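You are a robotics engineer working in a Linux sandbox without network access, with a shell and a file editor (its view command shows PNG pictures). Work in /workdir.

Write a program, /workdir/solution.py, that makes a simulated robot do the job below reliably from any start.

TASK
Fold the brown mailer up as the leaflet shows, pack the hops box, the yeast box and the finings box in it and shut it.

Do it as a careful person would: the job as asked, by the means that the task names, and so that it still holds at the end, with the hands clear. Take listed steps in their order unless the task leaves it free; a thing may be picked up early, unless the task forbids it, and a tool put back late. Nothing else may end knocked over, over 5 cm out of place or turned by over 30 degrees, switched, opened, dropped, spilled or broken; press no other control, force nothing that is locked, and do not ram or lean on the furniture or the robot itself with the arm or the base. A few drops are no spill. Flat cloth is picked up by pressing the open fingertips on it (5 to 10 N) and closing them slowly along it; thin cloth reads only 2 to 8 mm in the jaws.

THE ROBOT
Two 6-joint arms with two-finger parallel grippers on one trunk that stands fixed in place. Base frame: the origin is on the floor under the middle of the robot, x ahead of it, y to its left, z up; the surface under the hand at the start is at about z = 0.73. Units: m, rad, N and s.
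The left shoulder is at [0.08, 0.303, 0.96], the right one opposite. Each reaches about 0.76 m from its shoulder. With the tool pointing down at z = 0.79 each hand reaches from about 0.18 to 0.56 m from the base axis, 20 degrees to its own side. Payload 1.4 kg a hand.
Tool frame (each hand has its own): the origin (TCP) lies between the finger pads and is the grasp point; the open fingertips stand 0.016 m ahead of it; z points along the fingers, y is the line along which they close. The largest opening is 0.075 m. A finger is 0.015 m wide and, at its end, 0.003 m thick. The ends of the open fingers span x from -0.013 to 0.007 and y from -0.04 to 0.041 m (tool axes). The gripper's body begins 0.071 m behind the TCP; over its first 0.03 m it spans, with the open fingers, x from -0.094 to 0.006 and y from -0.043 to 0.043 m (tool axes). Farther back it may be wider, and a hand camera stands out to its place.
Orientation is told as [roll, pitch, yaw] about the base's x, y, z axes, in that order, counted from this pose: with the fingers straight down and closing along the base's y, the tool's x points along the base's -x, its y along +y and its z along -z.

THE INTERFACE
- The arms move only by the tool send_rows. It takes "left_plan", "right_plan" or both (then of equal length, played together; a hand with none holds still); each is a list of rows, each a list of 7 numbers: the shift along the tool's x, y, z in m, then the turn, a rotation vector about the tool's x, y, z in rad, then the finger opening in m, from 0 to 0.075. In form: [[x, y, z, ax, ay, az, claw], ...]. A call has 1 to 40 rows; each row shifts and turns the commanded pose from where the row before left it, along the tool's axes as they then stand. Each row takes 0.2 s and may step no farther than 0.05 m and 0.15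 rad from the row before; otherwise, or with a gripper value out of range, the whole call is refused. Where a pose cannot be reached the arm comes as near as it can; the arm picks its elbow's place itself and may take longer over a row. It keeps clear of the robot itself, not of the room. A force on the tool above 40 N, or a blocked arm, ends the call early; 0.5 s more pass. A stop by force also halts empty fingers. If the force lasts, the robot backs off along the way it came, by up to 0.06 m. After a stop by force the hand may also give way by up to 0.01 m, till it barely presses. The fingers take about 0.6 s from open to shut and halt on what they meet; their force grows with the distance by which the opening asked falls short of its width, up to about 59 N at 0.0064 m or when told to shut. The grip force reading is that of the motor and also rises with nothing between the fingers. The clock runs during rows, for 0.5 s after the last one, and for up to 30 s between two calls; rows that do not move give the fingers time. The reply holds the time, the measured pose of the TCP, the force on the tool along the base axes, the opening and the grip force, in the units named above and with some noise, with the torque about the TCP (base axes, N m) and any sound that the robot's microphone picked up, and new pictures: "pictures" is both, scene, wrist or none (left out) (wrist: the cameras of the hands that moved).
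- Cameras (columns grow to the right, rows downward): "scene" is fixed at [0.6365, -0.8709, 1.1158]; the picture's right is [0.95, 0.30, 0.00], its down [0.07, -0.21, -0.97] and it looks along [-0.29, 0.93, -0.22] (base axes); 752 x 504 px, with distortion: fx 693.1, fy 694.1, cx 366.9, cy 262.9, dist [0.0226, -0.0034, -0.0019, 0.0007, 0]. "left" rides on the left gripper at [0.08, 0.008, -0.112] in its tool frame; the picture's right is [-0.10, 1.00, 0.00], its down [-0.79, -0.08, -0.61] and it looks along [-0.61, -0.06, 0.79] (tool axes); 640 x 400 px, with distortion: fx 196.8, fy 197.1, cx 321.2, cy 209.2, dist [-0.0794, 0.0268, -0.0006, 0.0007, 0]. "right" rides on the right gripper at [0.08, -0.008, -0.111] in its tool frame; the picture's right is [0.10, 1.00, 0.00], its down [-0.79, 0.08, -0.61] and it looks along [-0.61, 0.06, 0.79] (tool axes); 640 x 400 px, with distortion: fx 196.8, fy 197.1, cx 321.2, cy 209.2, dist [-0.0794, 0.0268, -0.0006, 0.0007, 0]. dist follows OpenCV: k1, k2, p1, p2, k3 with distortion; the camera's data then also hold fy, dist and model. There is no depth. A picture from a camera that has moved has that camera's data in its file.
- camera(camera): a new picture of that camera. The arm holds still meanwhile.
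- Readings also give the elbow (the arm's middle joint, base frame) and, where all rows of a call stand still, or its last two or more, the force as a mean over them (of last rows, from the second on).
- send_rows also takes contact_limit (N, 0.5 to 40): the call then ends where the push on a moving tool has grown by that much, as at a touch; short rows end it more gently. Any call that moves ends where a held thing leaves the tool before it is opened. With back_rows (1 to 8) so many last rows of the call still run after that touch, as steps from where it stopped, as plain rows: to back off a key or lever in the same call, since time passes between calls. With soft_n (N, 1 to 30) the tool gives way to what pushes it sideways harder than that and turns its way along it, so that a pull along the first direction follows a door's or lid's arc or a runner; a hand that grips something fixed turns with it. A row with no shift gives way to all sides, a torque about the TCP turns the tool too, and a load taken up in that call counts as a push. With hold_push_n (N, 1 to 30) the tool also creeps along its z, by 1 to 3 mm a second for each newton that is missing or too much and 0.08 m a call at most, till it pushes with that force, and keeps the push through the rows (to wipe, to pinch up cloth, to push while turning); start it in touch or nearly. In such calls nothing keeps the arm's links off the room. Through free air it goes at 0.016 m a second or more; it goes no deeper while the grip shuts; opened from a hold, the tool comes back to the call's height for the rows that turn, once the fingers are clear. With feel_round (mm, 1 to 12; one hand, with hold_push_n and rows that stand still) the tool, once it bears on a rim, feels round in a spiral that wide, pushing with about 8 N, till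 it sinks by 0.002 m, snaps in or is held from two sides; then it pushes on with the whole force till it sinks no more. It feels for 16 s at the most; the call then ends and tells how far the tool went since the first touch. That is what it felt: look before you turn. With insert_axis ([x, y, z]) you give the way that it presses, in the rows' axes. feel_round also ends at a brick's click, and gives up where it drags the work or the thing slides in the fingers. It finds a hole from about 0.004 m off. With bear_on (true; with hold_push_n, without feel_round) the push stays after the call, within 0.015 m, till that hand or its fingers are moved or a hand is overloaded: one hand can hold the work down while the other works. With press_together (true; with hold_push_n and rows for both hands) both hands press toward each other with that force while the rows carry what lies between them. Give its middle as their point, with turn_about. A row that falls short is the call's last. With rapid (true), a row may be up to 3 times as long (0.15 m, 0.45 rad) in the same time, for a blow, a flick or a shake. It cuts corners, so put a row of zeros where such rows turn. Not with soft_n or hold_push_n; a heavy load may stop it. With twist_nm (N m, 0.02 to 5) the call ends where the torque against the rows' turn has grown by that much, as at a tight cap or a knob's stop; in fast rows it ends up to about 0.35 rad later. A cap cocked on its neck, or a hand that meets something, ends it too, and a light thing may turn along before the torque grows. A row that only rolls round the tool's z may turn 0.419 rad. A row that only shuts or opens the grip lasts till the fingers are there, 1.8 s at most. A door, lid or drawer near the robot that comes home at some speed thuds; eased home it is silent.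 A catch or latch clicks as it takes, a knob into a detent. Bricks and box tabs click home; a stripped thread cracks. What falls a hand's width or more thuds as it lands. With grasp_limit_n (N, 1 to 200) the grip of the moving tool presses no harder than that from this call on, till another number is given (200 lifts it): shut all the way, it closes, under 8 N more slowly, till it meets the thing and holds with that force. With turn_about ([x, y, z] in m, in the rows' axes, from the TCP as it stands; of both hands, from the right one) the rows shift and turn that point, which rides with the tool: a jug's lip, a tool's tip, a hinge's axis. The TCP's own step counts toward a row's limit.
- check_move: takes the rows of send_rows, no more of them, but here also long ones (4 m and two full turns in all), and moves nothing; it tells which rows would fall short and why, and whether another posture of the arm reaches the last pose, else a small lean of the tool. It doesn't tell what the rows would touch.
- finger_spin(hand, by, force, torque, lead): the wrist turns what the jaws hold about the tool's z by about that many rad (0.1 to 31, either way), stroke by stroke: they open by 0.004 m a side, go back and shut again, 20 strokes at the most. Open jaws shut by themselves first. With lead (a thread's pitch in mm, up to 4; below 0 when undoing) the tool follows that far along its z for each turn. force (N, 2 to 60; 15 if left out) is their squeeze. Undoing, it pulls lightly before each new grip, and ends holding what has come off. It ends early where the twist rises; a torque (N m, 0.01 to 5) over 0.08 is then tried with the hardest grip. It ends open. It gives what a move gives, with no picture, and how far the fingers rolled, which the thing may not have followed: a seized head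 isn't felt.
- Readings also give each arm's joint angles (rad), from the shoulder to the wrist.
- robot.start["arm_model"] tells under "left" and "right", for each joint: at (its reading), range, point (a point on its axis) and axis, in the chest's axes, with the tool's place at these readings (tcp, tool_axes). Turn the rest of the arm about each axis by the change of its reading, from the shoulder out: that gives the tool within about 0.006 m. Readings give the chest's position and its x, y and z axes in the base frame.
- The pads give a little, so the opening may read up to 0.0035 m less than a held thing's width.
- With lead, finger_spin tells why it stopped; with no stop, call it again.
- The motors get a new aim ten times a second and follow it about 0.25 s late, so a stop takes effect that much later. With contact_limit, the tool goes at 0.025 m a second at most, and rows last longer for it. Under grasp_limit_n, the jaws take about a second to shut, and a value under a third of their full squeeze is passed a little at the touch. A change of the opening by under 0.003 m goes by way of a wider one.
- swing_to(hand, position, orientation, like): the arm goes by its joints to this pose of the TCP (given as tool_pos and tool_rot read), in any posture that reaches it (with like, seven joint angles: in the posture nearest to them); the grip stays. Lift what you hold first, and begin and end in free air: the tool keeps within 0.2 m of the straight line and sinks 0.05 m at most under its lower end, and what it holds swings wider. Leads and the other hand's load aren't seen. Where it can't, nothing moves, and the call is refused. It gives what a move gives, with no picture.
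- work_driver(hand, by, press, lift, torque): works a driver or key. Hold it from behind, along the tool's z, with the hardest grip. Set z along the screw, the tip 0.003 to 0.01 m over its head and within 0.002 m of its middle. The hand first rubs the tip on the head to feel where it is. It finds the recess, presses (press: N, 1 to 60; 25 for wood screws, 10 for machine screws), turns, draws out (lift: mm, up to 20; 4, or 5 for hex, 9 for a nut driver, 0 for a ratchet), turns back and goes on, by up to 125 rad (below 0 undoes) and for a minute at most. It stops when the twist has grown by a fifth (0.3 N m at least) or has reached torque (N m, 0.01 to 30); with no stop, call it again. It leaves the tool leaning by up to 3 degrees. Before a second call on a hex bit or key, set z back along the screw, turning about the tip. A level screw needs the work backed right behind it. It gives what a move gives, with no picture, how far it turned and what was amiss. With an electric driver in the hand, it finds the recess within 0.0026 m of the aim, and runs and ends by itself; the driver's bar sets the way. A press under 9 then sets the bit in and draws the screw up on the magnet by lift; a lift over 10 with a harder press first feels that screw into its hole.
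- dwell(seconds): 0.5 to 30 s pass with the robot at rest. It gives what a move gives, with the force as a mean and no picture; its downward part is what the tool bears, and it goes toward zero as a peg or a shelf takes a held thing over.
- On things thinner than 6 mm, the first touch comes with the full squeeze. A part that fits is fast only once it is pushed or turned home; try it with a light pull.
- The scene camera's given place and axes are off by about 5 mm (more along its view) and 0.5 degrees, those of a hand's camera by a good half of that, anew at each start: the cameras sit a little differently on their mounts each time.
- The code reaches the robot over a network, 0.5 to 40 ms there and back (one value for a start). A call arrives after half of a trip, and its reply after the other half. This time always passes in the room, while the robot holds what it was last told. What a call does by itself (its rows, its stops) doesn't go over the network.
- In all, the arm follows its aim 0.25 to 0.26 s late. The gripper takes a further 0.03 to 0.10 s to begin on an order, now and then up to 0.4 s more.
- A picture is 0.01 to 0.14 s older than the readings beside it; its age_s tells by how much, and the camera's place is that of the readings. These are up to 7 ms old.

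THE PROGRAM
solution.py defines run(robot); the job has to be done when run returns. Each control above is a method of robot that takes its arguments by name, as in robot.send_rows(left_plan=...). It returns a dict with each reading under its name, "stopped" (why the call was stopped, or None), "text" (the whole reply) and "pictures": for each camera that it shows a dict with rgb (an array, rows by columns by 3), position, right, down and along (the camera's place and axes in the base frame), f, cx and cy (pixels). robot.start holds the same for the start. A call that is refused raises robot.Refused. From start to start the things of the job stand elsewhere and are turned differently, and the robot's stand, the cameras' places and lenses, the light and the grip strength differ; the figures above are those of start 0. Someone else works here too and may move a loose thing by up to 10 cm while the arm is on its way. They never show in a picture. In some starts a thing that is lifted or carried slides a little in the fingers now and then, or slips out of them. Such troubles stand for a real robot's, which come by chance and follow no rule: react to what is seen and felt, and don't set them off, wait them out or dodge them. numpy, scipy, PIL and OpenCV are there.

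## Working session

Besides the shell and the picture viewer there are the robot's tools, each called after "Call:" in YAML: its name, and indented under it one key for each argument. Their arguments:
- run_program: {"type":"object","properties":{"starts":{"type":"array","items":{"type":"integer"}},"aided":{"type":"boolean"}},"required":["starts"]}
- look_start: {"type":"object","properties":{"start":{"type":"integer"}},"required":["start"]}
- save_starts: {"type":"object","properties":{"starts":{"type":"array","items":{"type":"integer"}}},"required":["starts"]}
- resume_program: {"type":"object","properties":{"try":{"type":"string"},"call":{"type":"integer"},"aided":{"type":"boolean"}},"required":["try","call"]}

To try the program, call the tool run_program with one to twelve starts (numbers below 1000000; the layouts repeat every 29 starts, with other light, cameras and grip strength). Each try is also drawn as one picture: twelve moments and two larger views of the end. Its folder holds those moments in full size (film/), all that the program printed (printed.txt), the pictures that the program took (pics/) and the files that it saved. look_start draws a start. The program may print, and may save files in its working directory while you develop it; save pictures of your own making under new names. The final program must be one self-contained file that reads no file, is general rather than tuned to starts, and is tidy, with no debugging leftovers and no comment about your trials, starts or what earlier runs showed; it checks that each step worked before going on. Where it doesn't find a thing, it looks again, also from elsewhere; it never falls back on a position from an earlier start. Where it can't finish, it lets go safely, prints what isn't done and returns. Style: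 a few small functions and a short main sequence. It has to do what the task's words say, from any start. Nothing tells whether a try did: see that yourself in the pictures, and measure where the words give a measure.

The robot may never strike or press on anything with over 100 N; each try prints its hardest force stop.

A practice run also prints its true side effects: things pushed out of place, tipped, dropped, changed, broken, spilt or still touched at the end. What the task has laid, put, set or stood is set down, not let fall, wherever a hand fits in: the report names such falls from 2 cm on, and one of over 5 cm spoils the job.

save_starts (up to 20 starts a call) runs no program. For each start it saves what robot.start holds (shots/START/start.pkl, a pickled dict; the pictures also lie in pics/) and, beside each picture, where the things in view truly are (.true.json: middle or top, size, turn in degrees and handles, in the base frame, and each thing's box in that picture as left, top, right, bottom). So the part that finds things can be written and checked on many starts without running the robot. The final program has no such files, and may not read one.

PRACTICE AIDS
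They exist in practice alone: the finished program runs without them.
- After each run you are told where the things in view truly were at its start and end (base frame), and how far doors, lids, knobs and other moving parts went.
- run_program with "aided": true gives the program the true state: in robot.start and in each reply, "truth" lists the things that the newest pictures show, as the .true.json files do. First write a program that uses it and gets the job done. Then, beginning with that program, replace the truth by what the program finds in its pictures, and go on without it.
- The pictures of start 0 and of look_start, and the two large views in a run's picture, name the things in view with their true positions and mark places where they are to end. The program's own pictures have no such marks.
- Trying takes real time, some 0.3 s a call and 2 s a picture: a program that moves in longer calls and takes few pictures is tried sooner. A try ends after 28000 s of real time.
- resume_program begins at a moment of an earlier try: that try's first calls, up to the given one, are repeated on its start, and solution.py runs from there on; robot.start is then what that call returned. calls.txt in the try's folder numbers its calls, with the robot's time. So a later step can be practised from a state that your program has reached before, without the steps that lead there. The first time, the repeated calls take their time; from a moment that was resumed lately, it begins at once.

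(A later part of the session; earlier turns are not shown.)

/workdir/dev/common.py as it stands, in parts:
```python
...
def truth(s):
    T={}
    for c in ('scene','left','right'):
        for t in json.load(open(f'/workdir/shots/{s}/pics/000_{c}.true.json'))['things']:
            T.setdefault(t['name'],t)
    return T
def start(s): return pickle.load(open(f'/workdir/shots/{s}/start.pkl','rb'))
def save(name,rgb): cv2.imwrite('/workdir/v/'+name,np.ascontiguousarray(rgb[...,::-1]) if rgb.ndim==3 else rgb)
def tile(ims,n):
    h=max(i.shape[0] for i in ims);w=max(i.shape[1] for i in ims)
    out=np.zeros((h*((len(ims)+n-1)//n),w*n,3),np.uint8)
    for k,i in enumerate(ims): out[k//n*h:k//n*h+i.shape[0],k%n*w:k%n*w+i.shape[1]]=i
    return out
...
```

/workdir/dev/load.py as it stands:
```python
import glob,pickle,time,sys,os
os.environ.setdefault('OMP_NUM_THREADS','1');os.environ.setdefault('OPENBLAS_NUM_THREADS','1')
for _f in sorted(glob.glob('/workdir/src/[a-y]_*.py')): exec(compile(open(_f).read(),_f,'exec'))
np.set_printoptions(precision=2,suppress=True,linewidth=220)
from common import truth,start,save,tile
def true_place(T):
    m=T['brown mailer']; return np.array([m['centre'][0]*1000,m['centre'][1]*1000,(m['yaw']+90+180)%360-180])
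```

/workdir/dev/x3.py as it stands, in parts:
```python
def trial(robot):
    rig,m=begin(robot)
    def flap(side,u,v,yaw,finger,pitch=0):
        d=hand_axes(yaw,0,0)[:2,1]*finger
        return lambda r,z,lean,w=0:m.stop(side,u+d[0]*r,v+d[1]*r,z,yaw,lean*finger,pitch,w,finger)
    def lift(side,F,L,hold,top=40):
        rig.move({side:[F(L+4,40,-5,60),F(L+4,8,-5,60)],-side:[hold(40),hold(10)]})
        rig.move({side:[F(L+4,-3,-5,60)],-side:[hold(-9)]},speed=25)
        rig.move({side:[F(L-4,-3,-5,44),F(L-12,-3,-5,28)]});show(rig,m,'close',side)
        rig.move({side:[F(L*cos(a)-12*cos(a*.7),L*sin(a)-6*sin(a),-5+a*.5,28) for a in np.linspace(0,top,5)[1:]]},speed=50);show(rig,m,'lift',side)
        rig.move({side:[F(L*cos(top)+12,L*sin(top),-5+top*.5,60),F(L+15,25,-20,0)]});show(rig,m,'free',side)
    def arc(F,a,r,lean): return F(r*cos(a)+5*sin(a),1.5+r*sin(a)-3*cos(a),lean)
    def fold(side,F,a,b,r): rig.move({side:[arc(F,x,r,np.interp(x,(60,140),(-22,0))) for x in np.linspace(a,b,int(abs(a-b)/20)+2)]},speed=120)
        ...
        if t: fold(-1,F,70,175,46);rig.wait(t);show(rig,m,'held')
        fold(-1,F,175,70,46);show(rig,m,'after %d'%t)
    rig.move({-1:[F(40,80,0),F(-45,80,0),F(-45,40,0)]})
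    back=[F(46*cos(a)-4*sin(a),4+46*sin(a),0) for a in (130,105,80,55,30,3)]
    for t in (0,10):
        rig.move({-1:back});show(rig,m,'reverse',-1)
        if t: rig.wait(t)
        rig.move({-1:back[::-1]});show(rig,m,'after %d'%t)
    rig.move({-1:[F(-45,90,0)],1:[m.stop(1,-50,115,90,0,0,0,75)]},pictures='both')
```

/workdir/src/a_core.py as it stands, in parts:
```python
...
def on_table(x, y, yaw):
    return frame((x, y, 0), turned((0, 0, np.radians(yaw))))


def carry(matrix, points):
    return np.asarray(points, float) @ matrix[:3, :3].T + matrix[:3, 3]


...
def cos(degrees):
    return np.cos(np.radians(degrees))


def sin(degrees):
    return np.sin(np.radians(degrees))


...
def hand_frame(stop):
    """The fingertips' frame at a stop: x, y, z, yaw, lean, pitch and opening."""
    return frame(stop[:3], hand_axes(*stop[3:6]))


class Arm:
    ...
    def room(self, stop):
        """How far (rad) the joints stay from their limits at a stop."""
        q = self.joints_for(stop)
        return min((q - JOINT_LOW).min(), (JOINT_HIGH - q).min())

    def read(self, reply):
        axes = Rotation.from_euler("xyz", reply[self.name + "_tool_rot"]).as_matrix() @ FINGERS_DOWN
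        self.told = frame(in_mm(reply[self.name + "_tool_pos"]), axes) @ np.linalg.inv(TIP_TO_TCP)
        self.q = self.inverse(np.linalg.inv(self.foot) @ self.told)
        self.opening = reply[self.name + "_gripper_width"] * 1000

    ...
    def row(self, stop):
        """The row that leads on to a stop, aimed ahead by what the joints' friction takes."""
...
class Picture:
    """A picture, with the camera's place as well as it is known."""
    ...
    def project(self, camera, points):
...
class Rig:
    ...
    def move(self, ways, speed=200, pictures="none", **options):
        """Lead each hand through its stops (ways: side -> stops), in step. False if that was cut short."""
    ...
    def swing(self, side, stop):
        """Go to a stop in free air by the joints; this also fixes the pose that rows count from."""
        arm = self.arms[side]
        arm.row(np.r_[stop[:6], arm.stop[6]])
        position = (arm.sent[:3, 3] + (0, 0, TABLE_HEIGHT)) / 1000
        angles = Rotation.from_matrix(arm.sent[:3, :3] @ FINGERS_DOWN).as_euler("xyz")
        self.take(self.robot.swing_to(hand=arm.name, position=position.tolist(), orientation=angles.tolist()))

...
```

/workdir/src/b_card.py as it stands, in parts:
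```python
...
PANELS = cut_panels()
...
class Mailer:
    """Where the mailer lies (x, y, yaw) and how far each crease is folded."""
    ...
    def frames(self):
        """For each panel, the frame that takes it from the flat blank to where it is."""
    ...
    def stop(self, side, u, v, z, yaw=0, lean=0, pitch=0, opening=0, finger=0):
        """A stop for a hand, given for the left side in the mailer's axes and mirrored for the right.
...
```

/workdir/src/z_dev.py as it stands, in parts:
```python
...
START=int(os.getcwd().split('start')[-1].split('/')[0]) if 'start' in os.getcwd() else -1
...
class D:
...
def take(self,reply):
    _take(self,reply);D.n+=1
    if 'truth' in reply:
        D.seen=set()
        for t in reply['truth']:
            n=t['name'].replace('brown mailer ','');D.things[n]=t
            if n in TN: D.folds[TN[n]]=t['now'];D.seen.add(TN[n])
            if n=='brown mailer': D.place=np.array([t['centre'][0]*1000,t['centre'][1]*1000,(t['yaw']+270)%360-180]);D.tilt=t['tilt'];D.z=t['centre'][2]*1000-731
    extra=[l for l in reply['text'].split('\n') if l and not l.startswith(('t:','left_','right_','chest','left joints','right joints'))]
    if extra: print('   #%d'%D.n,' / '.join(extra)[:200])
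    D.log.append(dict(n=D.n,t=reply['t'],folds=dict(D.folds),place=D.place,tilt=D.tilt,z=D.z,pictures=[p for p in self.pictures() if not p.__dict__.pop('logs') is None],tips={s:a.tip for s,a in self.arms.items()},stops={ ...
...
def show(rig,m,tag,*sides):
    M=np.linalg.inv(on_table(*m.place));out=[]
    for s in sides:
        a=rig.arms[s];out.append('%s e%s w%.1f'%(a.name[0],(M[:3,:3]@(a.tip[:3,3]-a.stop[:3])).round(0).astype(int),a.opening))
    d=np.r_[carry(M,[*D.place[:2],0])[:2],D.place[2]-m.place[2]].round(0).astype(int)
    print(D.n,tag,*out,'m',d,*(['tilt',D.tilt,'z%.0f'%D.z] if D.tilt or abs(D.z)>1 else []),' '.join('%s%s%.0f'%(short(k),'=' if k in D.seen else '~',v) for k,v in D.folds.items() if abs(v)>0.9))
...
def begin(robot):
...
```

```bash
cd /workdir; cat > dev/x4.py <<'EOF'
def trial(robot):
    rig,m=begin(robot)
    H=lambda z:m.stop(-1,0,40,z,0,0,0,75)
    rig.move({-1:[H(40),H(10)]});rig.move({-1:[H(-10)]},speed=25)
    rng=np.random.default_rng(START);out=[]
    for i in range(44):
        lean,press,pre,pitch,mode=[int(rng.choice(x)) for x in ((3,-2,-7,-14),(2,4,7),(7,11,16),(0,-20),(0,1))]
        m.place[:2]=D.place[:2]
        L=lambda v,z,w:m.stop(1,0,v,z,0,lean,pitch,w,1)
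        def pos():
            a=rig.arms[1];return '%.1f,%.1f'%tuple(carry(np.linalg.inv(on_table(*m.place))@a.tip,(0,a.opening/2,0))[1:]-(242,0))
        tot=lambda:'%.0f'%sum(D.folds[k,1] for k in ('outer','top','inner'))
        o=[]
        rig.move({1:[L(247,12,75),L(246,4,75),L(246,-(2 if mode else press),75)]});o.append(pos())
        if mode:
            rig.move({1:[L(238,-2,59)]*2});o.append(pos());rig.move({1:[L(238,-press-2,59)]})
        w=75-2*(4+pre)
        rig.move({1:[L(242-pre,-press-2*mode,w)]*3});o.append(pos());o.append('f%.0f'%rig.reply['left_finger_force'])
        for a in (10,24,32,40):
            rig.move({1:[L(167+(75-pre)*cos(a),75*sin(a)-pre*sin(a)*.3,w)]},speed=60);o.append(tot())
            if float(tot())<3: break
        rig.move({1:[L(255,50*sin(a)+10,75)]})
        out.append((lean,pre,mode,press,pitch,' '.join(o)))
        if float(tot())>1.5: rig.move({1:[L(235,40,20),L(235,-3,20),L(235,12,20),L(247,12,75)]})
    rig.move({-1:[H(30)]})
    open('out.txt','w').write('\n'.join(' '.join(map(str,o)) for o in sorted(out)))
EOF
./mk x4
```

```text
(no output)
```

Call:
run_program:
  starts: [6]
  aided: true

```text
start 6: the program ran to its end; ended at 316 s after 277 calls; force stops 11, the hardest at 53 N; side effects: none; picture: runs/017_start6/film.png
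truly, at the start (base frame, m): brown mailer middle [0.391, -0.047, 0.731], turned -92.0 degrees; hops box middle [0.602, 0.195, 0.738], turned -26.0 degrees; brown mailer inside top [0.395, -0.047, 0.733], turned -92.0 degrees; yeast box middle [0.543, -0.317, 0.738], turned -75.0 degrees; finings box middle [0.689, -0.358, 0.738], turned -34.0 degrees; brown mailer right inner wall middle [0.383, -0.255, 0.731], turned to 0.0 degrees (shut 90.0, open 0.0); brown mailer right wall top middle [0.385, -0.218, 0.731], turned to 0.0 degrees (shut 90.0, open 0.0); brown mailer right front ear middle [0.292, -0.166, 0.731], turned to -0.0 degrees (shut 90.0, open 0.0); brown mailer right outer wall middle [0.386, -0.18, 0.731], turned to 0.0 degrees (shut 90.0, open 0.0); brown mailer left front ear middle [0.301, 0.079, 0.731], turned to -0.0 degrees (shut 90.0, open 0.0); brown mailer right back ear middle [0.481, -0.173, 0.731], turned to 0.0 degrees (shut 90.0, open 0.0); brown mailer front wall middle [0.295, -0.043, 0.731], turned to 0.0 degrees (shut 90.0, open 0.0); brown mailer left outer wall middle [0.396, 0.086, 0.731], turned to 0.0 degrees (shut 90.0, open 0.0); brown mailer left wall top middle [0.398, 0.124, 0.731], turned to 0.0 degrees (shut 90.0, open 0.0); brown mailer left inner wall middle [0.399, 0.161, 0.731], turned to 0.0 degrees (shut 90.0, open 0.0); brown mailer back wall middle [0.487, -0.051, 0.731], turned to -0.0 degrees (shut 90.0, open 0.0)
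truly, at the end (base frame, m): brown mailer middle [0.393, -0.111, 0.731], turned -92.0 degrees; hops box middle [0.602, 0.195, 0.738], turned -26.0 degrees; brown mailer inside top [0.397, -0.111, 0.733], turned -92.0 degrees; yeast box middle [0.543, -0.317, 0.738], turned -75.0 degrees; finings box middle [0.689, -0.358, 0.738], turned -34.0 degrees; brown mailer left inner wall middle [0.4, 0.097, 0.732], turned to -0.1 degrees (shut 90.0, open 0.0); brown mailer left wall top middle [0.399, 0.06, 0.732], turned to 0.7 degrees (shut 90.0, open 0.0); brown mailer left outer wall middle [0.398, 0.022, 0.732], turned to 0.2 degrees (shut 90.0, open 0.0); brown mailer right outer wall middle [0.389, -0.244, 0.731], turned to 0.0 degrees (shut 90.0, open 0.0); brown mailer front wall middle [0.297, -0.108, 0.732], turned to 0.3 degrees (shut 90.0, open 0.0); brown mailer back wall middle [0.489, -0.114, 0.731], turned to -0.0 degrees (shut 90.0, open 0.0); brown mailer right front ear middle [0.294, -0.23, 0.732], turned to 0.1 degrees (shut 90.0, open 0.0); brown mailer left front ear middle [0.303, 0.014, 0.732], turned to 0.2 degrees (shut 90.0, open 0.0); brown mailer right wall top middle [0.387, -0.282, 0.732], turned to 0.0 degrees (shut 90.0, open 0.0); brown mailer right back ear middle [0.484, -0.237, 0.732], turned to 0.2 degrees (shut 90.0, open 0.0); brown mailer left back ear middle [0.492, 0.008, 0.732], turned to 0.3 degrees (shut 90.0, open 0.0)
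truly, parts that move: brown mailer right inner wall turns from 90 (shut) to 0 (open) degrees: 0 at the start, 0 to 0 on the way, -0 at the end; brown mailer right wall top turns from 90 (shut) to 0 (open) degrees: 0 at the start, -0.1 to 0 on the way, 0 at the end; brown mailer right front ear turns from 90 (shut) to 0 (open) degrees: -0 at the start, -0 to 0.2 on the way, 0.1 at the end; brown mailer right outer wall turns from 90 (shut) to 0 (open) degrees: 0 at the start, 0 to 0.2 on the way, 0 at the end; brown mailer left front ear turns from 90 (shut) to 0 (open) degrees: -0 at the start, -0 to 0.2 on the way, 0.2 at the end; brown mailer right back ear turns from 90 (shut) to 0 (open) degrees: 0 at the start, 0 to 0.2 on the way, 0.2 at the end; brown mailer front wall turns from 90 (shut) to 0 (open) degrees: 0 at the start, 0 to 0.4 on the way, 0.3 at the end; brown mailer left outer wall turns from 90 (shut) to 0 (open) degrees: 0 at the start, -0.2 to 8.9 on the way, 0.2 at the end
m after the stop); the commanded pose is now the measured one
   #232 stops so far: 9, the hardest at 53 N
   #233 stops so far: 9, the hardest at 53 N
   #234 stops so far: 10, the hardest at 53 N / stopped in row 5 (left hand): the force on the tool passed its limit at 40 N (the readings are from after the stop); the commanded pose is now the measured one
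   #235 stops so far: 10, the hardest at 53 N
   #236 stops so far: 10, the hardest at 53 N
   #237 stops so far: 10, the hardest at 53 N
   #238 stops so far: 10, the hardest at 53 N
   #239 stops so far: 10, the hardest at 53 N
   #240 stops so far: 10, the hardest at 53 N
   #241 stops so far: 10, the hardest at 53 N
   #242 stops so far: 10, the hardest at 53 N
   #243 stops so far: 10, the hardest at 53 N
   #244 stops so far: 10, the hardest at 53 N
   #245 stops so far: 10, the hardest at 53 N
   #246 stops so far: 10, the hardest at 53 N
   #247 stops so far: 10, the hardest at 53 N
   #248 stops so far: 10, the hardest at 53 N
   #249 stops so far: 10, the hardest at 53 N
   #250 stops so far: 10, the hardest at 53 N
   #251 stops so far: 10, the hardest at 53 N
   #252 stops so far: 10, the hardest at 53 N
   #253 stops so far: 10, the hardest at 53 N
   #254 stops so far: 10, the hardest at 53 N
   #255 stops so far: 10, the hardest at 53 N
   #256 stops so far: 10, the hardest at 53 N
   #257 stops so far: 10, the hardest at 53 N
   #258 stops so far: 10, the hardest at 53 N
   #259 stops so far: 10, the hardest at 53 N
   #260 stops so far: 10, the hardest at 53 N
   #261 stops so far: 10, the hardest at 53 N
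   #262 stops so far: 10, the hardest at 53 N
   #263 stops so far: 11, the hardest at 53 N / stopped in row 7 (left hand): the force on the tool passed its limit at 42 N (the readings are from after the stop); the commanded pose is now the measured one
   #264 stops so far: 11, the hardest at 53 N
   #265 stops so far: 11, the hardest at 53 N
   #266 stops so far: 11, the hardest at 53 N
   #267 stops so far: 11, the hardest at 53 N
   #268 stops so far: 11, the hardest at 53 N
   #269 stops so far: 11, the hardest at 53 N
   #270 stops so far: 11, the hardest at 53 N
   #271 stops so far: 11, the hardest at 53 N
   #272 stops so far: 11, the hardest at 53 N
   #273 stops so far: 11, the hardest at 53 N
   #274 stops so far: 11, the hardest at 53 N
   #275 stops so far: 11, the hardest at 53 N
   #276 stops so far: 11, the hardest at 53 N
   #277 stops so far: 11, the hardest at 53 N
```

```bash
cd /workdir; echo lean pre mode press pitch; cat runs/017_start6/out.txt
```

```text
lean pre mode press pitch
-14 7 0 2 -20 5.7,0.9 -0.3,0.7 f0 4 14 20 27
-14 7 0 7 0 5.1,-1.3 -0.2,-1.3 f0 6 17 -0
-14 7 1 2 -20 0.2,-2.4 -4.4,-2.6 -5.1,1.2 f0 2
-14 7 1 2 -20 10.1,-0.7 8.9,-0.1 9.2,-3.0 f0 0
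-14 7 1 7 0 5.1,-0.6 -0.1,-0.5 -0.7,-1.9 f0 6 16 23 -0
-14 11 0 2 -20 5.6,1.0 1.3,0.4 f1 4 15 22 30
-14 11 0 2 -20 9.2,0.4 7.9,-0.8 f0 3 3 3 3
-14 11 1 4 -20 6.9,1.0 3.8,0.7 4.1,-2.3 f1 4 15 22 29
-14 16 0 7 0 5.4,-1.2 -2.1,-1.6 f2 5 19 26 34
-7 7 1 2 0 7.2,-0.5 1.1,-0.7 -0.5,-1.1 f0 5 3 3 3
-7 7 1 4 0 2.4,-1.0 -2.8,-1.1 -3.5,-1.7 f0 5 3 3 3
-7 11 0 4 -20 7.0,0.4 2.2,-0.0 f5 4 15 21 28
-7 11 0 4 -20 8.4,0.8 3.1,0.3 f4 1
-7 16 0 2 -20 6.2,0.6 -2.3,0.4 f8 4 15 22 29
-7 16 0 7 0 9.9,-1.4 -1.7,-1.7 f9 5 4 4 4
-7 16 1 2 -20 6.0,0.7 3.7,0.6 -1.9,0.0 f9 4 15 22 30
-7 16 1 4 0 5.7,-0.7 -0.5,-0.6 -2.1,-1.5 f10 6 19 26 -0
-7 16 1 7 0 10.0,-0.8 4.5,-1.0 -1.1,-2.1 f13 3 3 3 3
-7 16 1 7 0 6.3,-0.5 -2.1,-0.4 -4.5,-1.6 f3 1
-2 7 0 4 0 4.2,-1.2 -1.2,0.6 f10 7 17 23 30
-2 7 0 4 0 4.6,-1.8 3.8,0.6 f0 0
-2 7 0 7 -20 3.1,-2.2 0.1,-1.9 f5 0
-2 11 1 4 0 4.0,-0.3 -0.6,0.2 -2.7,0.7 f2 0
-2 11 1 4 0 4.3,-0.5 -1.2,0.1 -2.4,0.7 f20 2
-2 11 1 7 -20 7.5,0.3 1.4,0.1 6.3,2.6 f0 0
-2 16 0 2 -20 3.2,-1.1 15.6,5.7 f0 1
-2 16 0 2 -20 4.6,0.6 -3.0,3.1 f30 4 4 4 4
-2 16 0 7 0 3.4,-1.5 -3.2,1.3 f30 2
-2 16 0 7 0 4.6,-1.7 -3.1,1.6 f26 2
-2 16 0 7 0 4.9,-1.7 -5.3,0.5 f2 0
-2 16 1 4 0 7.6,0.3 -0.7,0.4 -7.9,2.3 f1 0
3 7 0 2 -20 1.5,4.0 -15.7,2.5 f1 0
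3 7 0 4 -20 7.3,3.0 -12.8,2.2 f0 0
3 7 0 4 0 1.7,3.1 -16.2,0.8 f3 0
3 7 0 4 0 2.5,3.8 -15.5,1.0 f0 0
3 7 0 7 -20 1.6,5.9 -17.1,3.7 f1 0
3 7 0 7 -20 8.9,8.2 -4.4,1.6 f0 0
3 11 1 4 -20 4.6,4.8 -8.9,2.7 -19.5,-0.5 f5 0
3 11 1 4 -20 6.2,3.5 -8.7,2.8 -18.4,-1.1 f3 0
3 16 0 4 -20 3.4,1.7 -25.7,1.9 f7 0
3 16 0 7 -20 5.7,6.9 -24.7,3.6 f2 0
3 16 0 7 0 0.9,2.6 -24.9,0.4 f5 0
3 16 1 4 -20 0.2,3.7 -11.8,2.5 -25.0,0.1 f6 0
3 16 1 7 -20 0.5,3.1 -12.5,2.3 -25.6,-2.0 f8 0
```

```bash
cd /workdir
sed -i "s/'left joints','right joints'))\]/'left joints','right joints','stops so far'))]/" src/z_dev.py
python - <<'EOF'
s=open('/workdir/dev/x3.py').read()
a=s.index("        rig.move({side:[F(L+4,40");b=s.index("    def arc(")
s=s[:a]+'''        rig.move({side:[F(L+4,40,-14,75),F(L+4,8,-14,75)],-side:[hold(40),hold(10)]})
        rig.move({side:[F(L+4,-2,-14,75)],-side:[hold(-9)]},speed=25)
        rig.move({side:[F(L-15,-2,-14,37)]*3});show(rig,m,'close',side)
        rig.move({side:[F(L*cos(a)-15*cos(a*.7),L*sin(a)-6*sin(a),-14+a*.5,37) for a in np.linspace(0,top,5)[1:]]},speed=50);show(rig,m,'lift',side)
        rig.move({side:[F(L*cos(top)+12,L*sin(top),-14+top*.5,75),F(L+15,25,-20,0)]});show(rig,m,'free',side)
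        assert D.folds['front ear',side]>6
'''+s[b:]
s=s.replace("pitch=0):","pitch=-15):")
open('/workdir/dev/x3.py','w').write(s)
EOF
./mk x3
```

```text
(no output)
```

Call:
run_program:
  starts: [6]
  aided: true

```text
start 6: the program ran to its end; ended at 109 s after 28 calls; force stops 0; side effects: none; picture: runs/018_start6/film.png
truly, at the start (base frame, m): brown mailer middle [0.391, -0.047, 0.731], turned -92.0 degrees; hops box middle [0.602, 0.195, 0.738], turned -26.0 degrees; brown mailer inside top [0.395, -0.047, 0.733], turned -92.0 degrees; yeast box middle [0.543, -0.317, 0.738], turned -75.0 degrees; finings box middle [0.689, -0.358, 0.738], turned -34.0 degrees; brown mailer right inner wall middle [0.383, -0.255, 0.731], turned to 0.0 degrees (shut 90.0, open 0.0); brown mailer right wall top middle [0.385, -0.218, 0.731], turned to 0.0 degrees (shut 90.0, open 0.0); brown mailer right front ear middle [0.292, -0.166, 0.731], turned to -0.0 degrees (shut 90.0, open 0.0); brown mailer right outer wall middle [0.386, -0.18, 0.731], turned to 0.0 degrees (shut 90.0, open 0.0); brown mailer left front ear middle [0.301, 0.079, 0.731], turned to -0.0 degrees (shut 90.0, open 0.0); brown mailer right back ear middle [0.481, -0.173, 0.731], turned to 0.0 degrees (shut 90.0, open 0.0); brown mailer front wall middle [0.295, -0.043, 0.731], turned to 0.0 degrees (shut 90.0, open 0.0); brown mailer left outer wall middle [0.396, 0.086, 0.731], turned to 0.0 degrees (shut 90.0, open 0.0); brown mailer left wall top middle [0.398, 0.124, 0.731], turned to 0.0 degrees (shut 90.0, open 0.0); brown mailer left inner wall middle [0.399, 0.161, 0.731], turned to 0.0 degrees (shut 90.0, open 0.0); brown mailer back wall middle [0.487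, -0.051, 0.731], turned to -0.0 degrees (shut 90.0, open 0.0)
truly, at the end (base frame, m): brown mailer middle [0.391, -0.047, 0.732], turned -92.0 degrees; hops box middle [0.602, 0.195, 0.738], turned -26.0 degrees; brown mailer inside top [0.395, -0.048, 0.733], turned -92.0 degrees; yeast box middle [0.543, -0.317, 0.738], turned -75.0 degrees; finings box middle [0.689, -0.358, 0.738], turned -34.0 degrees; brown mailer right front ear middle [0.292, -0.166, 0.732], turned to 0.0 degrees (shut 90.0, open 0.0); brown mailer left front ear middle [0.301, 0.068, 0.754], turned to 53.2 degrees (shut 90.0, open 0.0); brown mailer left outer wall middle [0.396, 0.085, 0.732], turned to -0.0 degrees (shut 90.0, open 0.0); brown mailer left wall top middle [0.398, 0.123, 0.732], turned to 0.0 degrees (shut 90.0, open 0.0); brown mailer right outer wall middle [0.386, -0.18, 0.732], turned to 0.4 degrees (shut 90.0, open 0.0); brown mailer right wall top middle [0.384, -0.218, 0.732], turned to -0.0 degrees (shut 90.0, open 0.0); brown mailer left inner wall middle [0.399, 0.16, 0.732], turned to 0.0 degrees (shut 90.0, open 0.0); brown mailer front wall middle [0.296, -0.044, 0.732], turned to 0.0 degrees (shut 90.0, open 0.0); brown mailer right inner wall middle [0.383, -0.255, 0.732], turned to -0.0 degrees (shut 90.0, open 0.0); brown mailer left back ear middle [0.491, 0.071, 0.732], turned to -0.0 degrees (shut 90.0, open 0.0); brown mailer back wall middle [0.487, -0.051, 0.732], turned to -0.0 degrees (shut 90.0, open 0.0)
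truly, parts that move: brown mailer right inner wall turns from 90 (shut) to 0 (open) degrees: 0 at the start, 0 to 0 on the way, -0 at the end; brown mailer right wall top turns from 90 (shut) to 0 (open) degrees: 0 at the start, 0 to 0 on the way, -0 at the end; brown mailer right front ear turns from 90 (shut) to 0 (open) degrees: -0 at the start, -0.1 to -0 on the way, 0 at the end; brown mailer right outer wall turns from 90 (shut) to 0 (open) degrees: 0 at the start, 0 to 0.6 on the way, 0.4 at the end; brown mailer left front ear turns from 90 (shut) to 0 (open) degrees: -0 at the start, -0 to 100.9 on the way, 53.2 at the end; brown mailer right back ear turns from 90 (shut) to 0 (open) degrees: 0 at the start, 0 to 0.6 on the way, 0.5 at the end; brown mailer front wall turns from 90 (shut) to 0 (open) degrees: 0 at the start, 0 to 0 on the way, 0 at the end; brown mailer left outer wall turns from 90 (shut) to 0 (open) degrees: 0 at the start, 0 to 0 on the way, -0 at the end
5 close l e[-4 16  1] w37.0 m [0 0 1] 
6 lift l e[-2 13  1] w37.0 m [0 0 1] lfe=35
7 free l e[-4  6 -2] w0.0 m [0 0 1] lfe=11
8 under l e[-5  5 -2] w0.0 m [0 0 1] lfe=10
9 at 95 l e[ 1 -1  1] w0.0 m [0 0 1] lfe=98
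10 after 0 m [0 0 1] lfe=48
12 held m [0 0 1] lfe=94
13 after 5 m [0 0 1] lfe=51
15 held m [0 0 1] lfe=94
16 after 10 m [0 0 1] lfe=52
18 held m [0 0 1] lfe=94
19 after 30 m [0 0 1] lfe=52
21 held m [0 0 1] lfe=94
22 after 30 m [0 0 1] lfe=53
   #24 right hand out of reach, approached as far as the arm can: row 6 (row 6: the arm would meet the robot's body; short by 0.015 m and 0.0 rad)
   #25 right hand out of reach, approached as far as the arm can: row 1 (row 1: the arm would meet the robot's body; short by 0.004 m and 0.0 rad)
   #26 right hand out of reach, approached as far as the arm can: row 1 (row 1: the arm would meet the robot's body; short by 0.03 m and 0.017 rad)
26 close r e[0 0 0] w37.0 m [0 0 0] lfe=53
   #27 right hand out of reach, approached as far as the arm can: row 1 (row 1: the arm would meet the robot's body; short by 0.008 m and 0.035 rad)
27 lift r e[0 0 0] w37.0 m [0 0 0] lfe=53
   #28 right hand out of reach, approached as far as the arm can: row 5 (row 5: the arm would meet the robot's body; short by 0.01 m and 0.07 rad)
28 free r e[0 0 0] w0.0 m [0 0 0] lfe=53
Traceback (most recent call last):
  File "solution.py", line 527, in run
    try: trial(robot)
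         ~~~~~^^^^^^^
  File "solution.py", line 551, in trial
    F=flap(-1,-90,95,0,1);lift(-1,F,58.5,lambda z:m.stop(1,-50,115,z,0,0,0,75),top=30)
                          ~~~~^^^^^^^^^^^^^^^^^^^^^^^^^^^^^^^^^^^^^^^^^^^^^^^^^^^^^^^^
  File "solution.py", line 541, in lift
    assert D.folds['front ear',side]>6
           ^^^^^^^^^^^^^^^^^^^^^^^^^^^
AssertionError
```

```bash
cd /workdir
cd dev; cat > t2.py <<'EOF'
from load import *
ims=[];sc=0.24
xs=np.arange(850,50,-1/sc);ys=np.arange(600,-600,-1/sc);X,Y=np.meshgrid(xs,ys,indexing='ij');P=np.stack([X,Y,0*X],-1)
for s in range(29):
    S=start(s);acc=[]
    for n in ('left','right','scene'):
        p=Picture(S['pictures'][n]);q=p.project(p.mount,P).astype(np.float32);im=cv2.remap(p.rgb,q[...,0],q[...,1],cv2.INTER_AREA)
        im[((P-p.mount[:3,3])@p.mount[:3,2])<30]=0;acc.append(im)
    acc=np.array(acc);k=acc.astype(int).sum(-1).argmax(0);im=np.take_along_axis(acc,k[None,...,None],0)[0].copy()
    px=lambda p:np.int32(np.c_[(600-p[:,1])*sc,(850-p[:,0])*sc])
    T=truth(s)
    for n,c in (('hops box',(0,255,0)),('yeast box',(255,255,0)),('finings box',(255,0,0))):
        if n in T: t=T[n];a,b=np.array(t['size'][:2])*500;cv2.fillPoly(im,[px(carry(on_table(t['centre'][0]*1000,t['centre'][1]*1000,t['yaw']),[[a,b,0],[-a,b,0],[-a,-b,0],[a,-b,0]]))],c)
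    m=Mailer((385,0,0));m.folds['back']=90
    for n,F in m.frames().items(): cv2.polylines(im,[px(carry(F,np.c_[PANELS[n][3],np.zeros(len(PANELS[n][3]))]))],True,(0,0,255))
    cv2.putText(im,str(s),(3,15),0,.5,(255,255,255),2);ims.append(im)
save('a.png',tile(ims,5))
EOF
python t2.py
```

```text
(no output)
```

View /workdir/v/a.png

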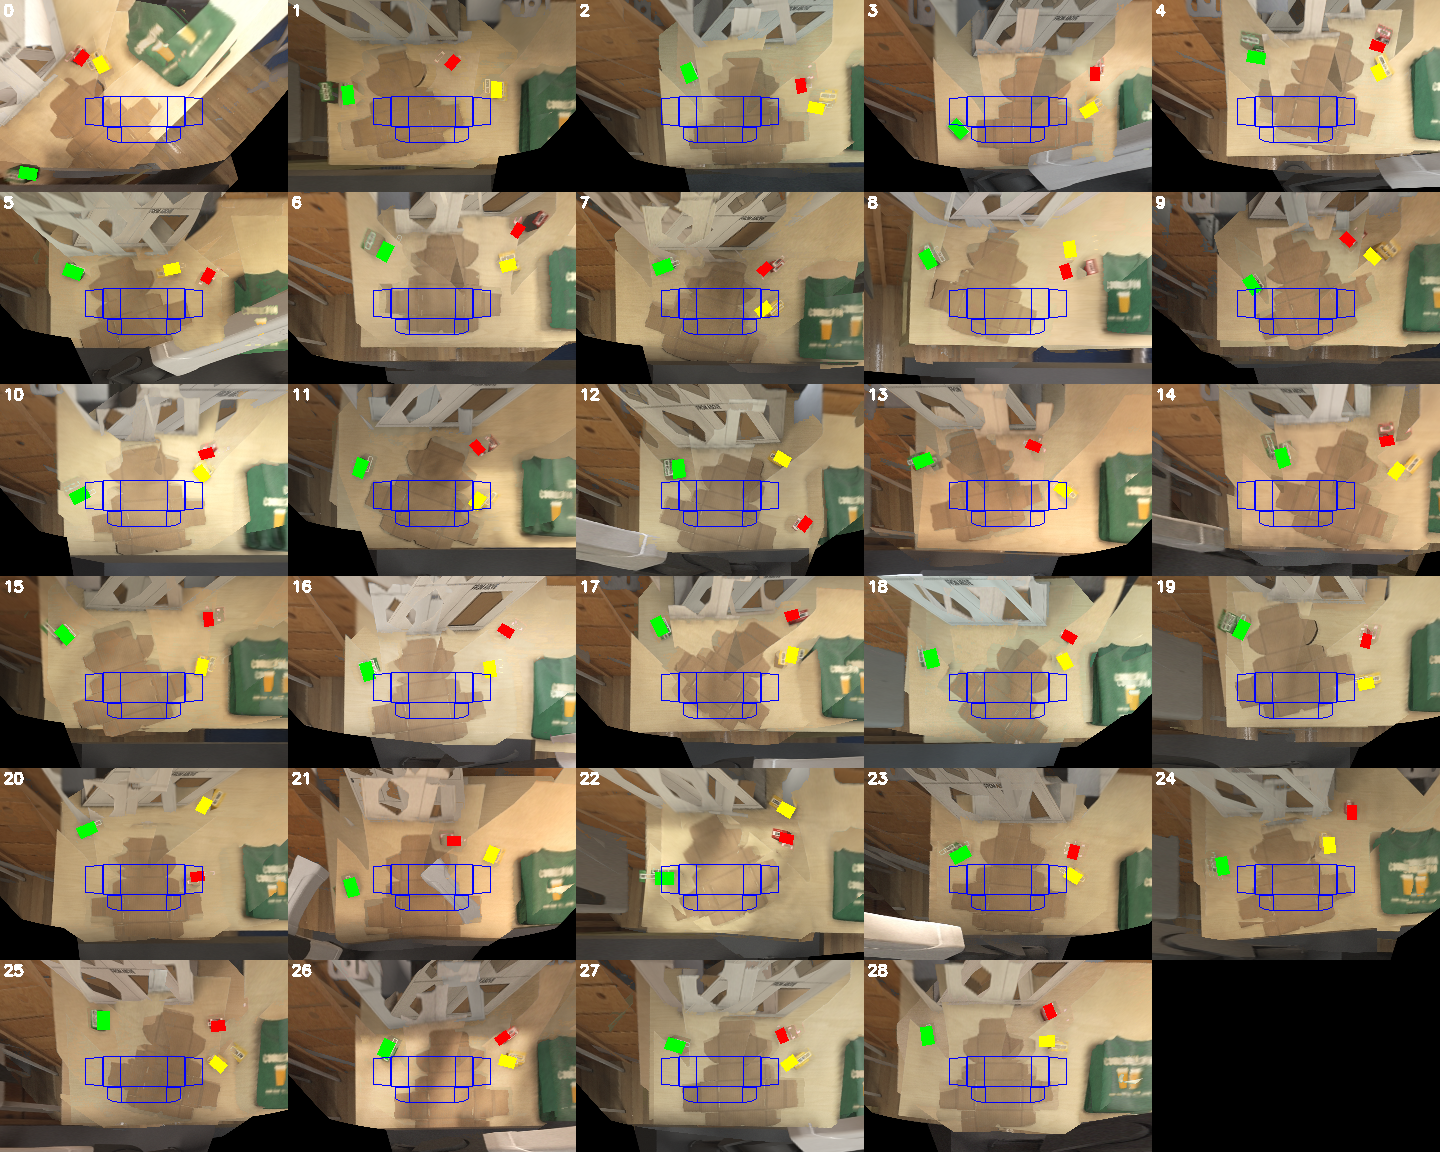

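```bash
cd /workdir
cat > dev/x5.py <<'EOF'
import re,copy
def trial(robot):
    rig,m=begin(robot);rng=np.random.default_rng(0);out=[]
    for a in rig.arms.values(): a.trim=a.trim*0
    def ask(ways):
        plans={}
        for s,w in ways.items():
            a=copy.deepcopy(rig.arms[s]);plans[a.name+'_plan']=[a.row(np.array(x,float)) for x in w]
        try: t=robot.check_move(**plans)['text']
        except Exception as e: t='EXC '+str(e)
        out.append((ways,t))
    rig.swing(1,np.array([380,200,150,0,0,0,75.]));rig.swing(-1,np.array([340,-500,200,0,0,0,75.]))
    while len(out)<140:
        p=[rng.uniform(-20,330),rng.uniform(0,110),rng.uniform(-120,50),rng.uniform(-40,35),rng.uniform(-50,10),rng.choice([0,75])]
        if min(rig.arms[1].room(np.r_[x,p]) for x in (390,300,240))>0.05: ask({1:[[x,*p] for x in np.arange(390,115,-7)]})
    rig.swing(-1,np.array([380,-200,150,0,0,0,75.]))
    while len(out)<340:
        p=[[rng.uniform(320,440),0,rng.uniform(0,90),s*rng.uniform(-100,40),s*rng.uniform(-35,25),rng.uniform(-35,5),rng.choice([0,75])] for s in SIDES]
        W={s:[[q[0],s*y,*q[2:]] for y in np.arange(170,-25,-5)] for s,q in zip(SIDES,p)}
        if min(rig.arms[s].room(np.array(W[s][k])) for s in SIDES for k in (0,30))>0.05: ask(W)
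    pickle.dump(out,open('out.pkl','wb'));print(out[0][1]);print(out[-1][1])
EOF
./mk x5
```

```text
(no output)
```

Call:
run_program:
  starts: [6]
  aided: true

```text
start 6: the program ran to its end; ended at 16 s after 345 calls; force stops 0; side effects: none; picture: runs/019_start6/film.png
truly, at the start (base frame, m): brown mailer middle [0.391, -0.047, 0.731], turned -92.0 degrees; hops box middle [0.602, 0.195, 0.738], turned -26.0 degrees; brown mailer inside top [0.395, -0.047, 0.733], turned -92.0 degrees; yeast box middle [0.543, -0.317, 0.738], turned -75.0 degrees; finings box middle [0.689, -0.358, 0.738], turned -34.0 degrees; brown mailer right inner wall middle [0.383, -0.255, 0.731], turned to 0.0 degrees (shut 90.0, open 0.0); brown mailer right wall top middle [0.385, -0.218, 0.731], turned to 0.0 degrees (shut 90.0, open 0.0); brown mailer right front ear middle [0.292, -0.166, 0.731], turned to -0.0 degrees (shut 90.0, open 0.0); brown mailer right outer wall middle [0.386, -0.18, 0.731], turned to 0.0 degrees (shut 90.0, open 0.0); brown mailer left front ear middle [0.301, 0.079, 0.731], turned to -0.0 degrees (shut 90.0, open 0.0); brown mailer right back ear middle [0.481, -0.173, 0.731], turned to 0.0 degrees (shut 90.0, open 0.0); brown mailer front wall middle [0.295, -0.043, 0.731], turned to 0.0 degrees (shut 90.0, open 0.0); brown mailer left outer wall middle [0.396, 0.086, 0.731], turned to 0.0 degrees (shut 90.0, open 0.0); brown mailer left wall top middle [0.398, 0.124, 0.731], turned to 0.0 degrees (shut 90.0, open 0.0); brown mailer left inner wall middle [0.399, 0.161, 0.731], turned to 0.0 degrees (shut 90.0, open 0.0); brown mailer back wall middle [0.487, -0.051, 0.731], turned to -0.0 degrees (shut 90.0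, open 0.0)
truly, at the end (base frame, m): brown mailer middle [0.391, -0.047, 0.731], turned -92.0 degrees; hops box middle [0.602, 0.195, 0.738], turned -26.0 degrees; brown mailer inside top [0.395, -0.047, 0.733], turned -92.0 degrees; yeast box middle [0.543, -0.317, 0.738], turned -75.0 degrees; finings box middle [0.689, -0.358, 0.738], turned -34.0 degrees; brown mailer right wall top middle [0.385, -0.218, 0.731], turned to 0.0 degrees (shut 90.0, open 0.0); brown mailer right outer wall middle [0.386, -0.18, 0.731], turned to 0.0 degrees (shut 90.0, open 0.0); brown mailer left inner wall middle [0.399, 0.161, 0.731], turned to 0.0 degrees (shut 90.0, open 0.0); brown mailer right inner wall middle [0.383, -0.255, 0.731], turned to 0.0 degrees (shut 90.0, open 0.0); brown mailer left wall top middle [0.398, 0.124, 0.731], turned to 0.0 degrees (shut 90.0, open 0.0); brown mailer right front ear middle [0.292, -0.166, 0.731], turned to -0.0 degrees (shut 90.0, open 0.0); brown mailer right back ear middle [0.481, -0.173, 0.731], turned to 0.0 degrees (shut 90.0, open 0.0); brown mailer left outer wall middle [0.396, 0.086, 0.731], turned to 0.0 degrees (shut 90.0, open 0.0); brown mailer left front ear middle [0.301, 0.079, 0.731], turned to -0.0 degrees (shut 90.0, open 0.0); brown mailer left back ear middle [0.49, 0.072, 0.731], turned to 0.0 degrees (shut 90.0, open 0.0); brown mailer front wall middle [0.295, -0.043, 0.731], turned to 0.0 degrees (shut 90.0, open 0.0)
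truly, parts that move: brown mailer right inner wall turns from 90 (shut) to 0 (open) degrees: 0 at the start, 0 to 0 on the way, 0 at the end; brown mailer right wall top turns from 90 (shut) to 0 (open) degrees: 0 at the start, 0 to 0 on the way, 0 at the end; brown mailer right front ear turns from 90 (shut) to 0 (open) degrees: -0 at the start, -0 to -0 on the way, -0 at the end; brown mailer right outer wall turns from 90 (shut) to 0 (open) degrees: 0 at the start, 0 to 0 on the way, 0 at the end; brown mailer left front ear turns from 90 (shut) to 0 (open) degrees: -0 at the start, -0 to -0 on the way, -0 at the end; brown mailer right back ear turns from 90 (shut) to 0 (open) degrees: 0 at the start, 0 to 0 on the way, 0 at the end; brown mailer front wall turns from 90 (shut) to 0 (open) degrees: 0 at the start, 0 to 0 on the way, 0 at the end; brown mailer left outer wall turns from 90 (shut) to 0 (open) degrees: 0 at the start, 0 to 0 on the way, 0 at the end
left hand would fall short: row 27, 28, 29, 30, 31, 32, 33, 34, 35, 36, 37, 38, 39, 40 (row 27: the arm would meet the robot's body; short by 0.008 m and 0.0 rad; no clear posture reaches the last pose from here)
left hand would fall short: row 35, 36, 37, 38, 39 (row 35: joint 4 at its end (1 is at the shoulder); short by 0.005 m and 0.0 rad; no clear posture reaches the last pose from here; it does with the tool turned by [-0.244, -0.087, 0.017] rad about the base axes)
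```

```bash
cd /workdir/dev; cat > t3.py <<'EOF'
from load import *
import re,collections
O=pickle.load(open('/workdir/runs/019_start6/out.pkl','rb'))
C=collections.Counter();B=[];A=[]
for i,(w,t) in enumerate(O):
    ms=re.findall(r'\(row (\d+): ([^;]*); short by ([\d.]+)',t)
    if not ms: C[len(w),'none']+=1;continue
    n,why,sh=min((int(a),b,float(c)) for a,b,c in ms);C[len(w),why]+=1
    if 'joint' in why or n==1: continue
    (B if len(w)==1 else A).append(({s:(np.array(x[n-1])+x[n-2])/2 for s,x in w.items()},why,sh))
print(C)
pickle.dump((A,B),open('../cache/guard.pkl','wb'))
# body: spheres on hand vs box
F=np.array([hand_frame(b[0][1]) for b in B]);W=np.array([b[0][1][6] for b in B])
S0=np.array([[95,8,-128,25],[-44,0,-130,32],[-44,0,-200,45],[0,45,-85,10],[0,-45,-85,10],[-88,45,-85,10],[-88,-45,-85,10],[95,28,-128,10],[95,-12,-128,10]],float)
def dist(x):
    S=x[3:].reshape(-1,4);P=np.einsum('nij,kj->nki',F[:,:3,:3],S[:,:3])+F[:,None,:3,3]
    dx=P[...,0]-x[0];dz=np.maximum(np.maximum(P[...,2]-x[1],x[2]-P[...,2]),0)
    return np.where(dx>0,np.hypot(dx,dz),np.where(dz>0,dz,dx))-S[:,3]
x0=np.r_[150,160,60,S0.ravel()]
r=least_squares(lambda x:np.r_[dist(x).min(1),(x-x0)/12],x0,loss='soft_l1',f_scale=3);x=r.x
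print(x[:3]);print(np.c_[x[3:].reshape(-1,4),np.bincount(dist(x).argmin(1),minlength=len(S0))].round());d=dist(x).min(1);print(np.percentile(d,[0,5,25,50,75,95,100]))
for k in np.argsort(-abs(d))[:6]: print(B[k][0][1].round(),d[k].round())
EOF
python t3.py
```

```text
Counter({(1, "the arm would meet the robot's body"): 140, (2, 'none'): 134, (2, 'the arm would meet the other arm'): 62, (2, 'joint 4 at its end (1 is at the shoulder)'): 4})
[149.8335 127.4391  61.9474]
[[  88.    8. -140.   23.   47.]
 [ -41.  -10. -130.   42.    1.]
 [ -45.    3. -199.   41.    1.]
 [ -44.   33.  -55.   69.   18.]
 [ -12.  -32.  -67.   45.   66.]
 [ -88.   45.  -85.   10.    0.]
 [ -85.  -43.  -73.   32.    7.]
 [  86.   25. -125.   -1.    0.]
 [  79.  -15. -125.   -0.    0.]]
[-10.6705  -6.5754  -2.6214   0.0209   2.7612  10.2224  23.8768]
[190.  50. 104. -58. -32. -12.  75.] 24.0
[246. 244. 101. -39.  25.  -8.  75.] 21.0
[198. 244.  53.   0. -16.   3.  75.] 19.0
[184. 181. 108.  22.  18.   3.  75.] 14.0
[198. -16. 102. -79. -20. -27.   0.] 14.0
[226. 131. 106. -24. -21. -35.   0.] 12.0
```

```bash
cd /workdir/dev; cat > t4.py <<'EOF'
from load import *
A,B=pickle.load(open('../cache/guard.pkl','rb'))
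def pack(L): return np.array([hand_frame(s) for s in L]),np.array([s[6] for s in L])/2
FB=pack([b[0][1] for b in B]);FL=pack([a[0][1] for a in A]);FR=pack([a[0][-1] for a in A])
# hand as boxes (lo,hi,finger sign): corners + edges
def pts(x,F,side):
    out=[]
    fing,body,cam=x[0:6],x[6:12],x[12:18]
    for b,f in ((fing,1),(fing,-1),(body,0),(cam,0)):
        g=np.array([[i,j,k] for i in (0,.33,.67,1) for j in (0,.5,1) for k in (0,.5,1)]);p=b[:3]+g*(b[3:]-b[:3])
        p=np.repeat(p[None],len(F[1]),0)
        p[...,1]=f*(p[...,1]+F[1][:,None]*x[24]+37.5*(1-x[24])) if f else p[...,1]*side
        out.append(p)
    p=np.concatenate(out,1);return np.einsum('nij,nkj->nki',F[0][:,:3,:3],p)+F[0][:,None,:3,3]
def db(x):
    P=pts(x,FB,1);dx=P[...,0]-x[18];dz=np.maximum(np.maximum(P[...,2]-x[19],x[20]-P[...,2]),0)
    return np.where(dx>0,np.hypot(dx,dz),np.where(dz>0,dz,dx))-x[21]
def da(x): return np.linalg.norm(pts(x,FL,1)[:,:,None]-pts(x,FR,-1)[:,None],axis=-1).min((1,2))-x[22]
x0=np.r_[-90,0,-75,7,20,0, -94,-43,-100,6,43,-75, 65,-13,-150,105,29,-110, 140,140,70,15,15,0,1.]
sg=np.r_[[15]*24,.5]
r=least_squares(lambda x:np.r_[db(x).min(1),da(x)*.5,(x-x0)/sg],x0,loss='soft_l1',f_scale=2,max_nfev=40);x=r.x
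print(x.round(1));d=db(x).min(1);print(np.bincount(db(x).argmin(1)//36),np.percentile(d,[0,5,25,50,75,95,100]),np.percentile(da(x),[0,5,25,50,75,95,100]))
for k in np.argsort(-abs(d))[:6]: print(B[k][0][1].round(),d[k].round())
d=da(x)
for k in np.argsort(-abs(d))[:6]: print(A[k][0][1].round(),A[k][0][-1].round(),d[k].round())
EOF
time python t4.py
```

```text
[ -85.9   -4.5  -80.5   13.7    9.1   -6.1  -99.3  -64.6 -109.3   17.6   52.5  -64.9   67.7   -6.2 -153.2   96.3   29.3  -99.1  146.8  131.6   66.3    6.2    6.4    0.     0.1]
[ 6 21 51 62] [-90.5504 -44.6315  -3.3564   0.0496   2.8643   9.0208  32.8131] [-4.0125 -3.5912 -2.2451 -0.7117  1.9616 10.6406 62.9592]
[198. 134. 109.  26.   7. -38.   0.] -91.0
[184. 146.  64.  11.  31. -17.   0.] -84.0
[198.  83.  84. -23. -33. -27.  75.] -68.0
[226.  31.  45.  35. -37.  -1.  75.] -64.0
[198. 299.  62. -22. -25. -18.  75.] -61.0
[190. 179.  55. -13. -34.  -4.  75.] -48.0
[405. 122.  31.  -8.  21.  -8.  75.] [ 364. -122.   82.  -16.  -16.  -31.    0.] 63.0
[433. 108.  77.  22.   6. -34.   0.] [ 372. -108.   83.   87.   13.    1.    0.] 14.0
[421.  92.  26. -27.  19.  -7.  75.] [345. -92.  87.  52. -14. -17.   0.] 13.0
[342. 102.  71. -61.  23. -14.   0.] [ 389. -102.   71.    5.  -17.  -30.    0.] 11.0
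[381. 122.  87. -63.   5.  -5.   0.] [ 338. -122.   78.   29.  -22.    1.    0.] 10.0
[321.  62.  39.  25.   8. -21.  75.] [387. -62.  56. -21.   2.  -1.   0.] 9.0
real	0m27.160s
user	0m23.759s
sys	0m3.217s
```

```bash
cd /workdir/dev; sed -i 's/140,140,70,15,15,0,1\./145,95,30,12,12,0,0.3/; s/np.where(dx>0,np.hypot(dx,dz),np.where(dz>0,dz,dx))/np.where(dx>0,np.hypot(dx,dz),np.where(dz>0,dz,np.maximum(dx,P[...,2]-x[19])))/' t4.py; time python t4.py
```

```text
[ -88.2  -12.6  -88.2   20.5   19.2  -23.4 -107.3  -68.3 -131.2   22.    28.4  -68.2   67.9   -8.6 -148.5  108.1   21.9 -127.8  159.8  142.6   32.5  -11.2    6.3    0.     0. ]
[20 34 38 48] [-17.2721  -6.6888  -2.2346  -0.0435   2.6868   9.2898  29.3047] [-4.3772 -3.4531 -1.3696 -0.1023  1.2208  6.1171 44.8829]
[198. 244.  53.   0. -16.   3.  75.] 29.0
[246. 244. 101. -39.  25.  -8.  75.] 18.0
[268. 103.  47. -69.  33. -28.  75.] -17.0
[302.  13.   1. -65.  34. -34.  75.] 15.0
[212. 203.  74. -25. -11. -13.   0.] 15.0
[226. 113.  47. -37.  33.  -3.   0.] -13.0
[405. 122.  31.  -8.  21.  -8.  75.] [ 364. -122.   82.  -16.  -16.  -31.    0.] 45.0
[325.  68.  17. -87. -15.  -8.   0.] [391. -68.  60.  36.  28. -23.  75.] 13.0
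[433. 108.  77.  22.   6. -34.   0.] [ 372. -108.   83.   87.   13.    1.    0.] 9.0
[342. 102.  71. -61.  23. -14.   0.] [ 389. -102.   71.    5.  -17.  -30.    0.] 6.0
[357.  68.   1.  27.  -1.  -4.   0.] [399. -68.  80.  86.  -7.  -7.  75.] 5.0
[415.  52.  11. -23.  12. -18.  75.] [378. -52.  67. -21.  11.  -2.   0.] -4.0
real	0m31.657s
user	0m27.670s
sys	0m3.945s
```

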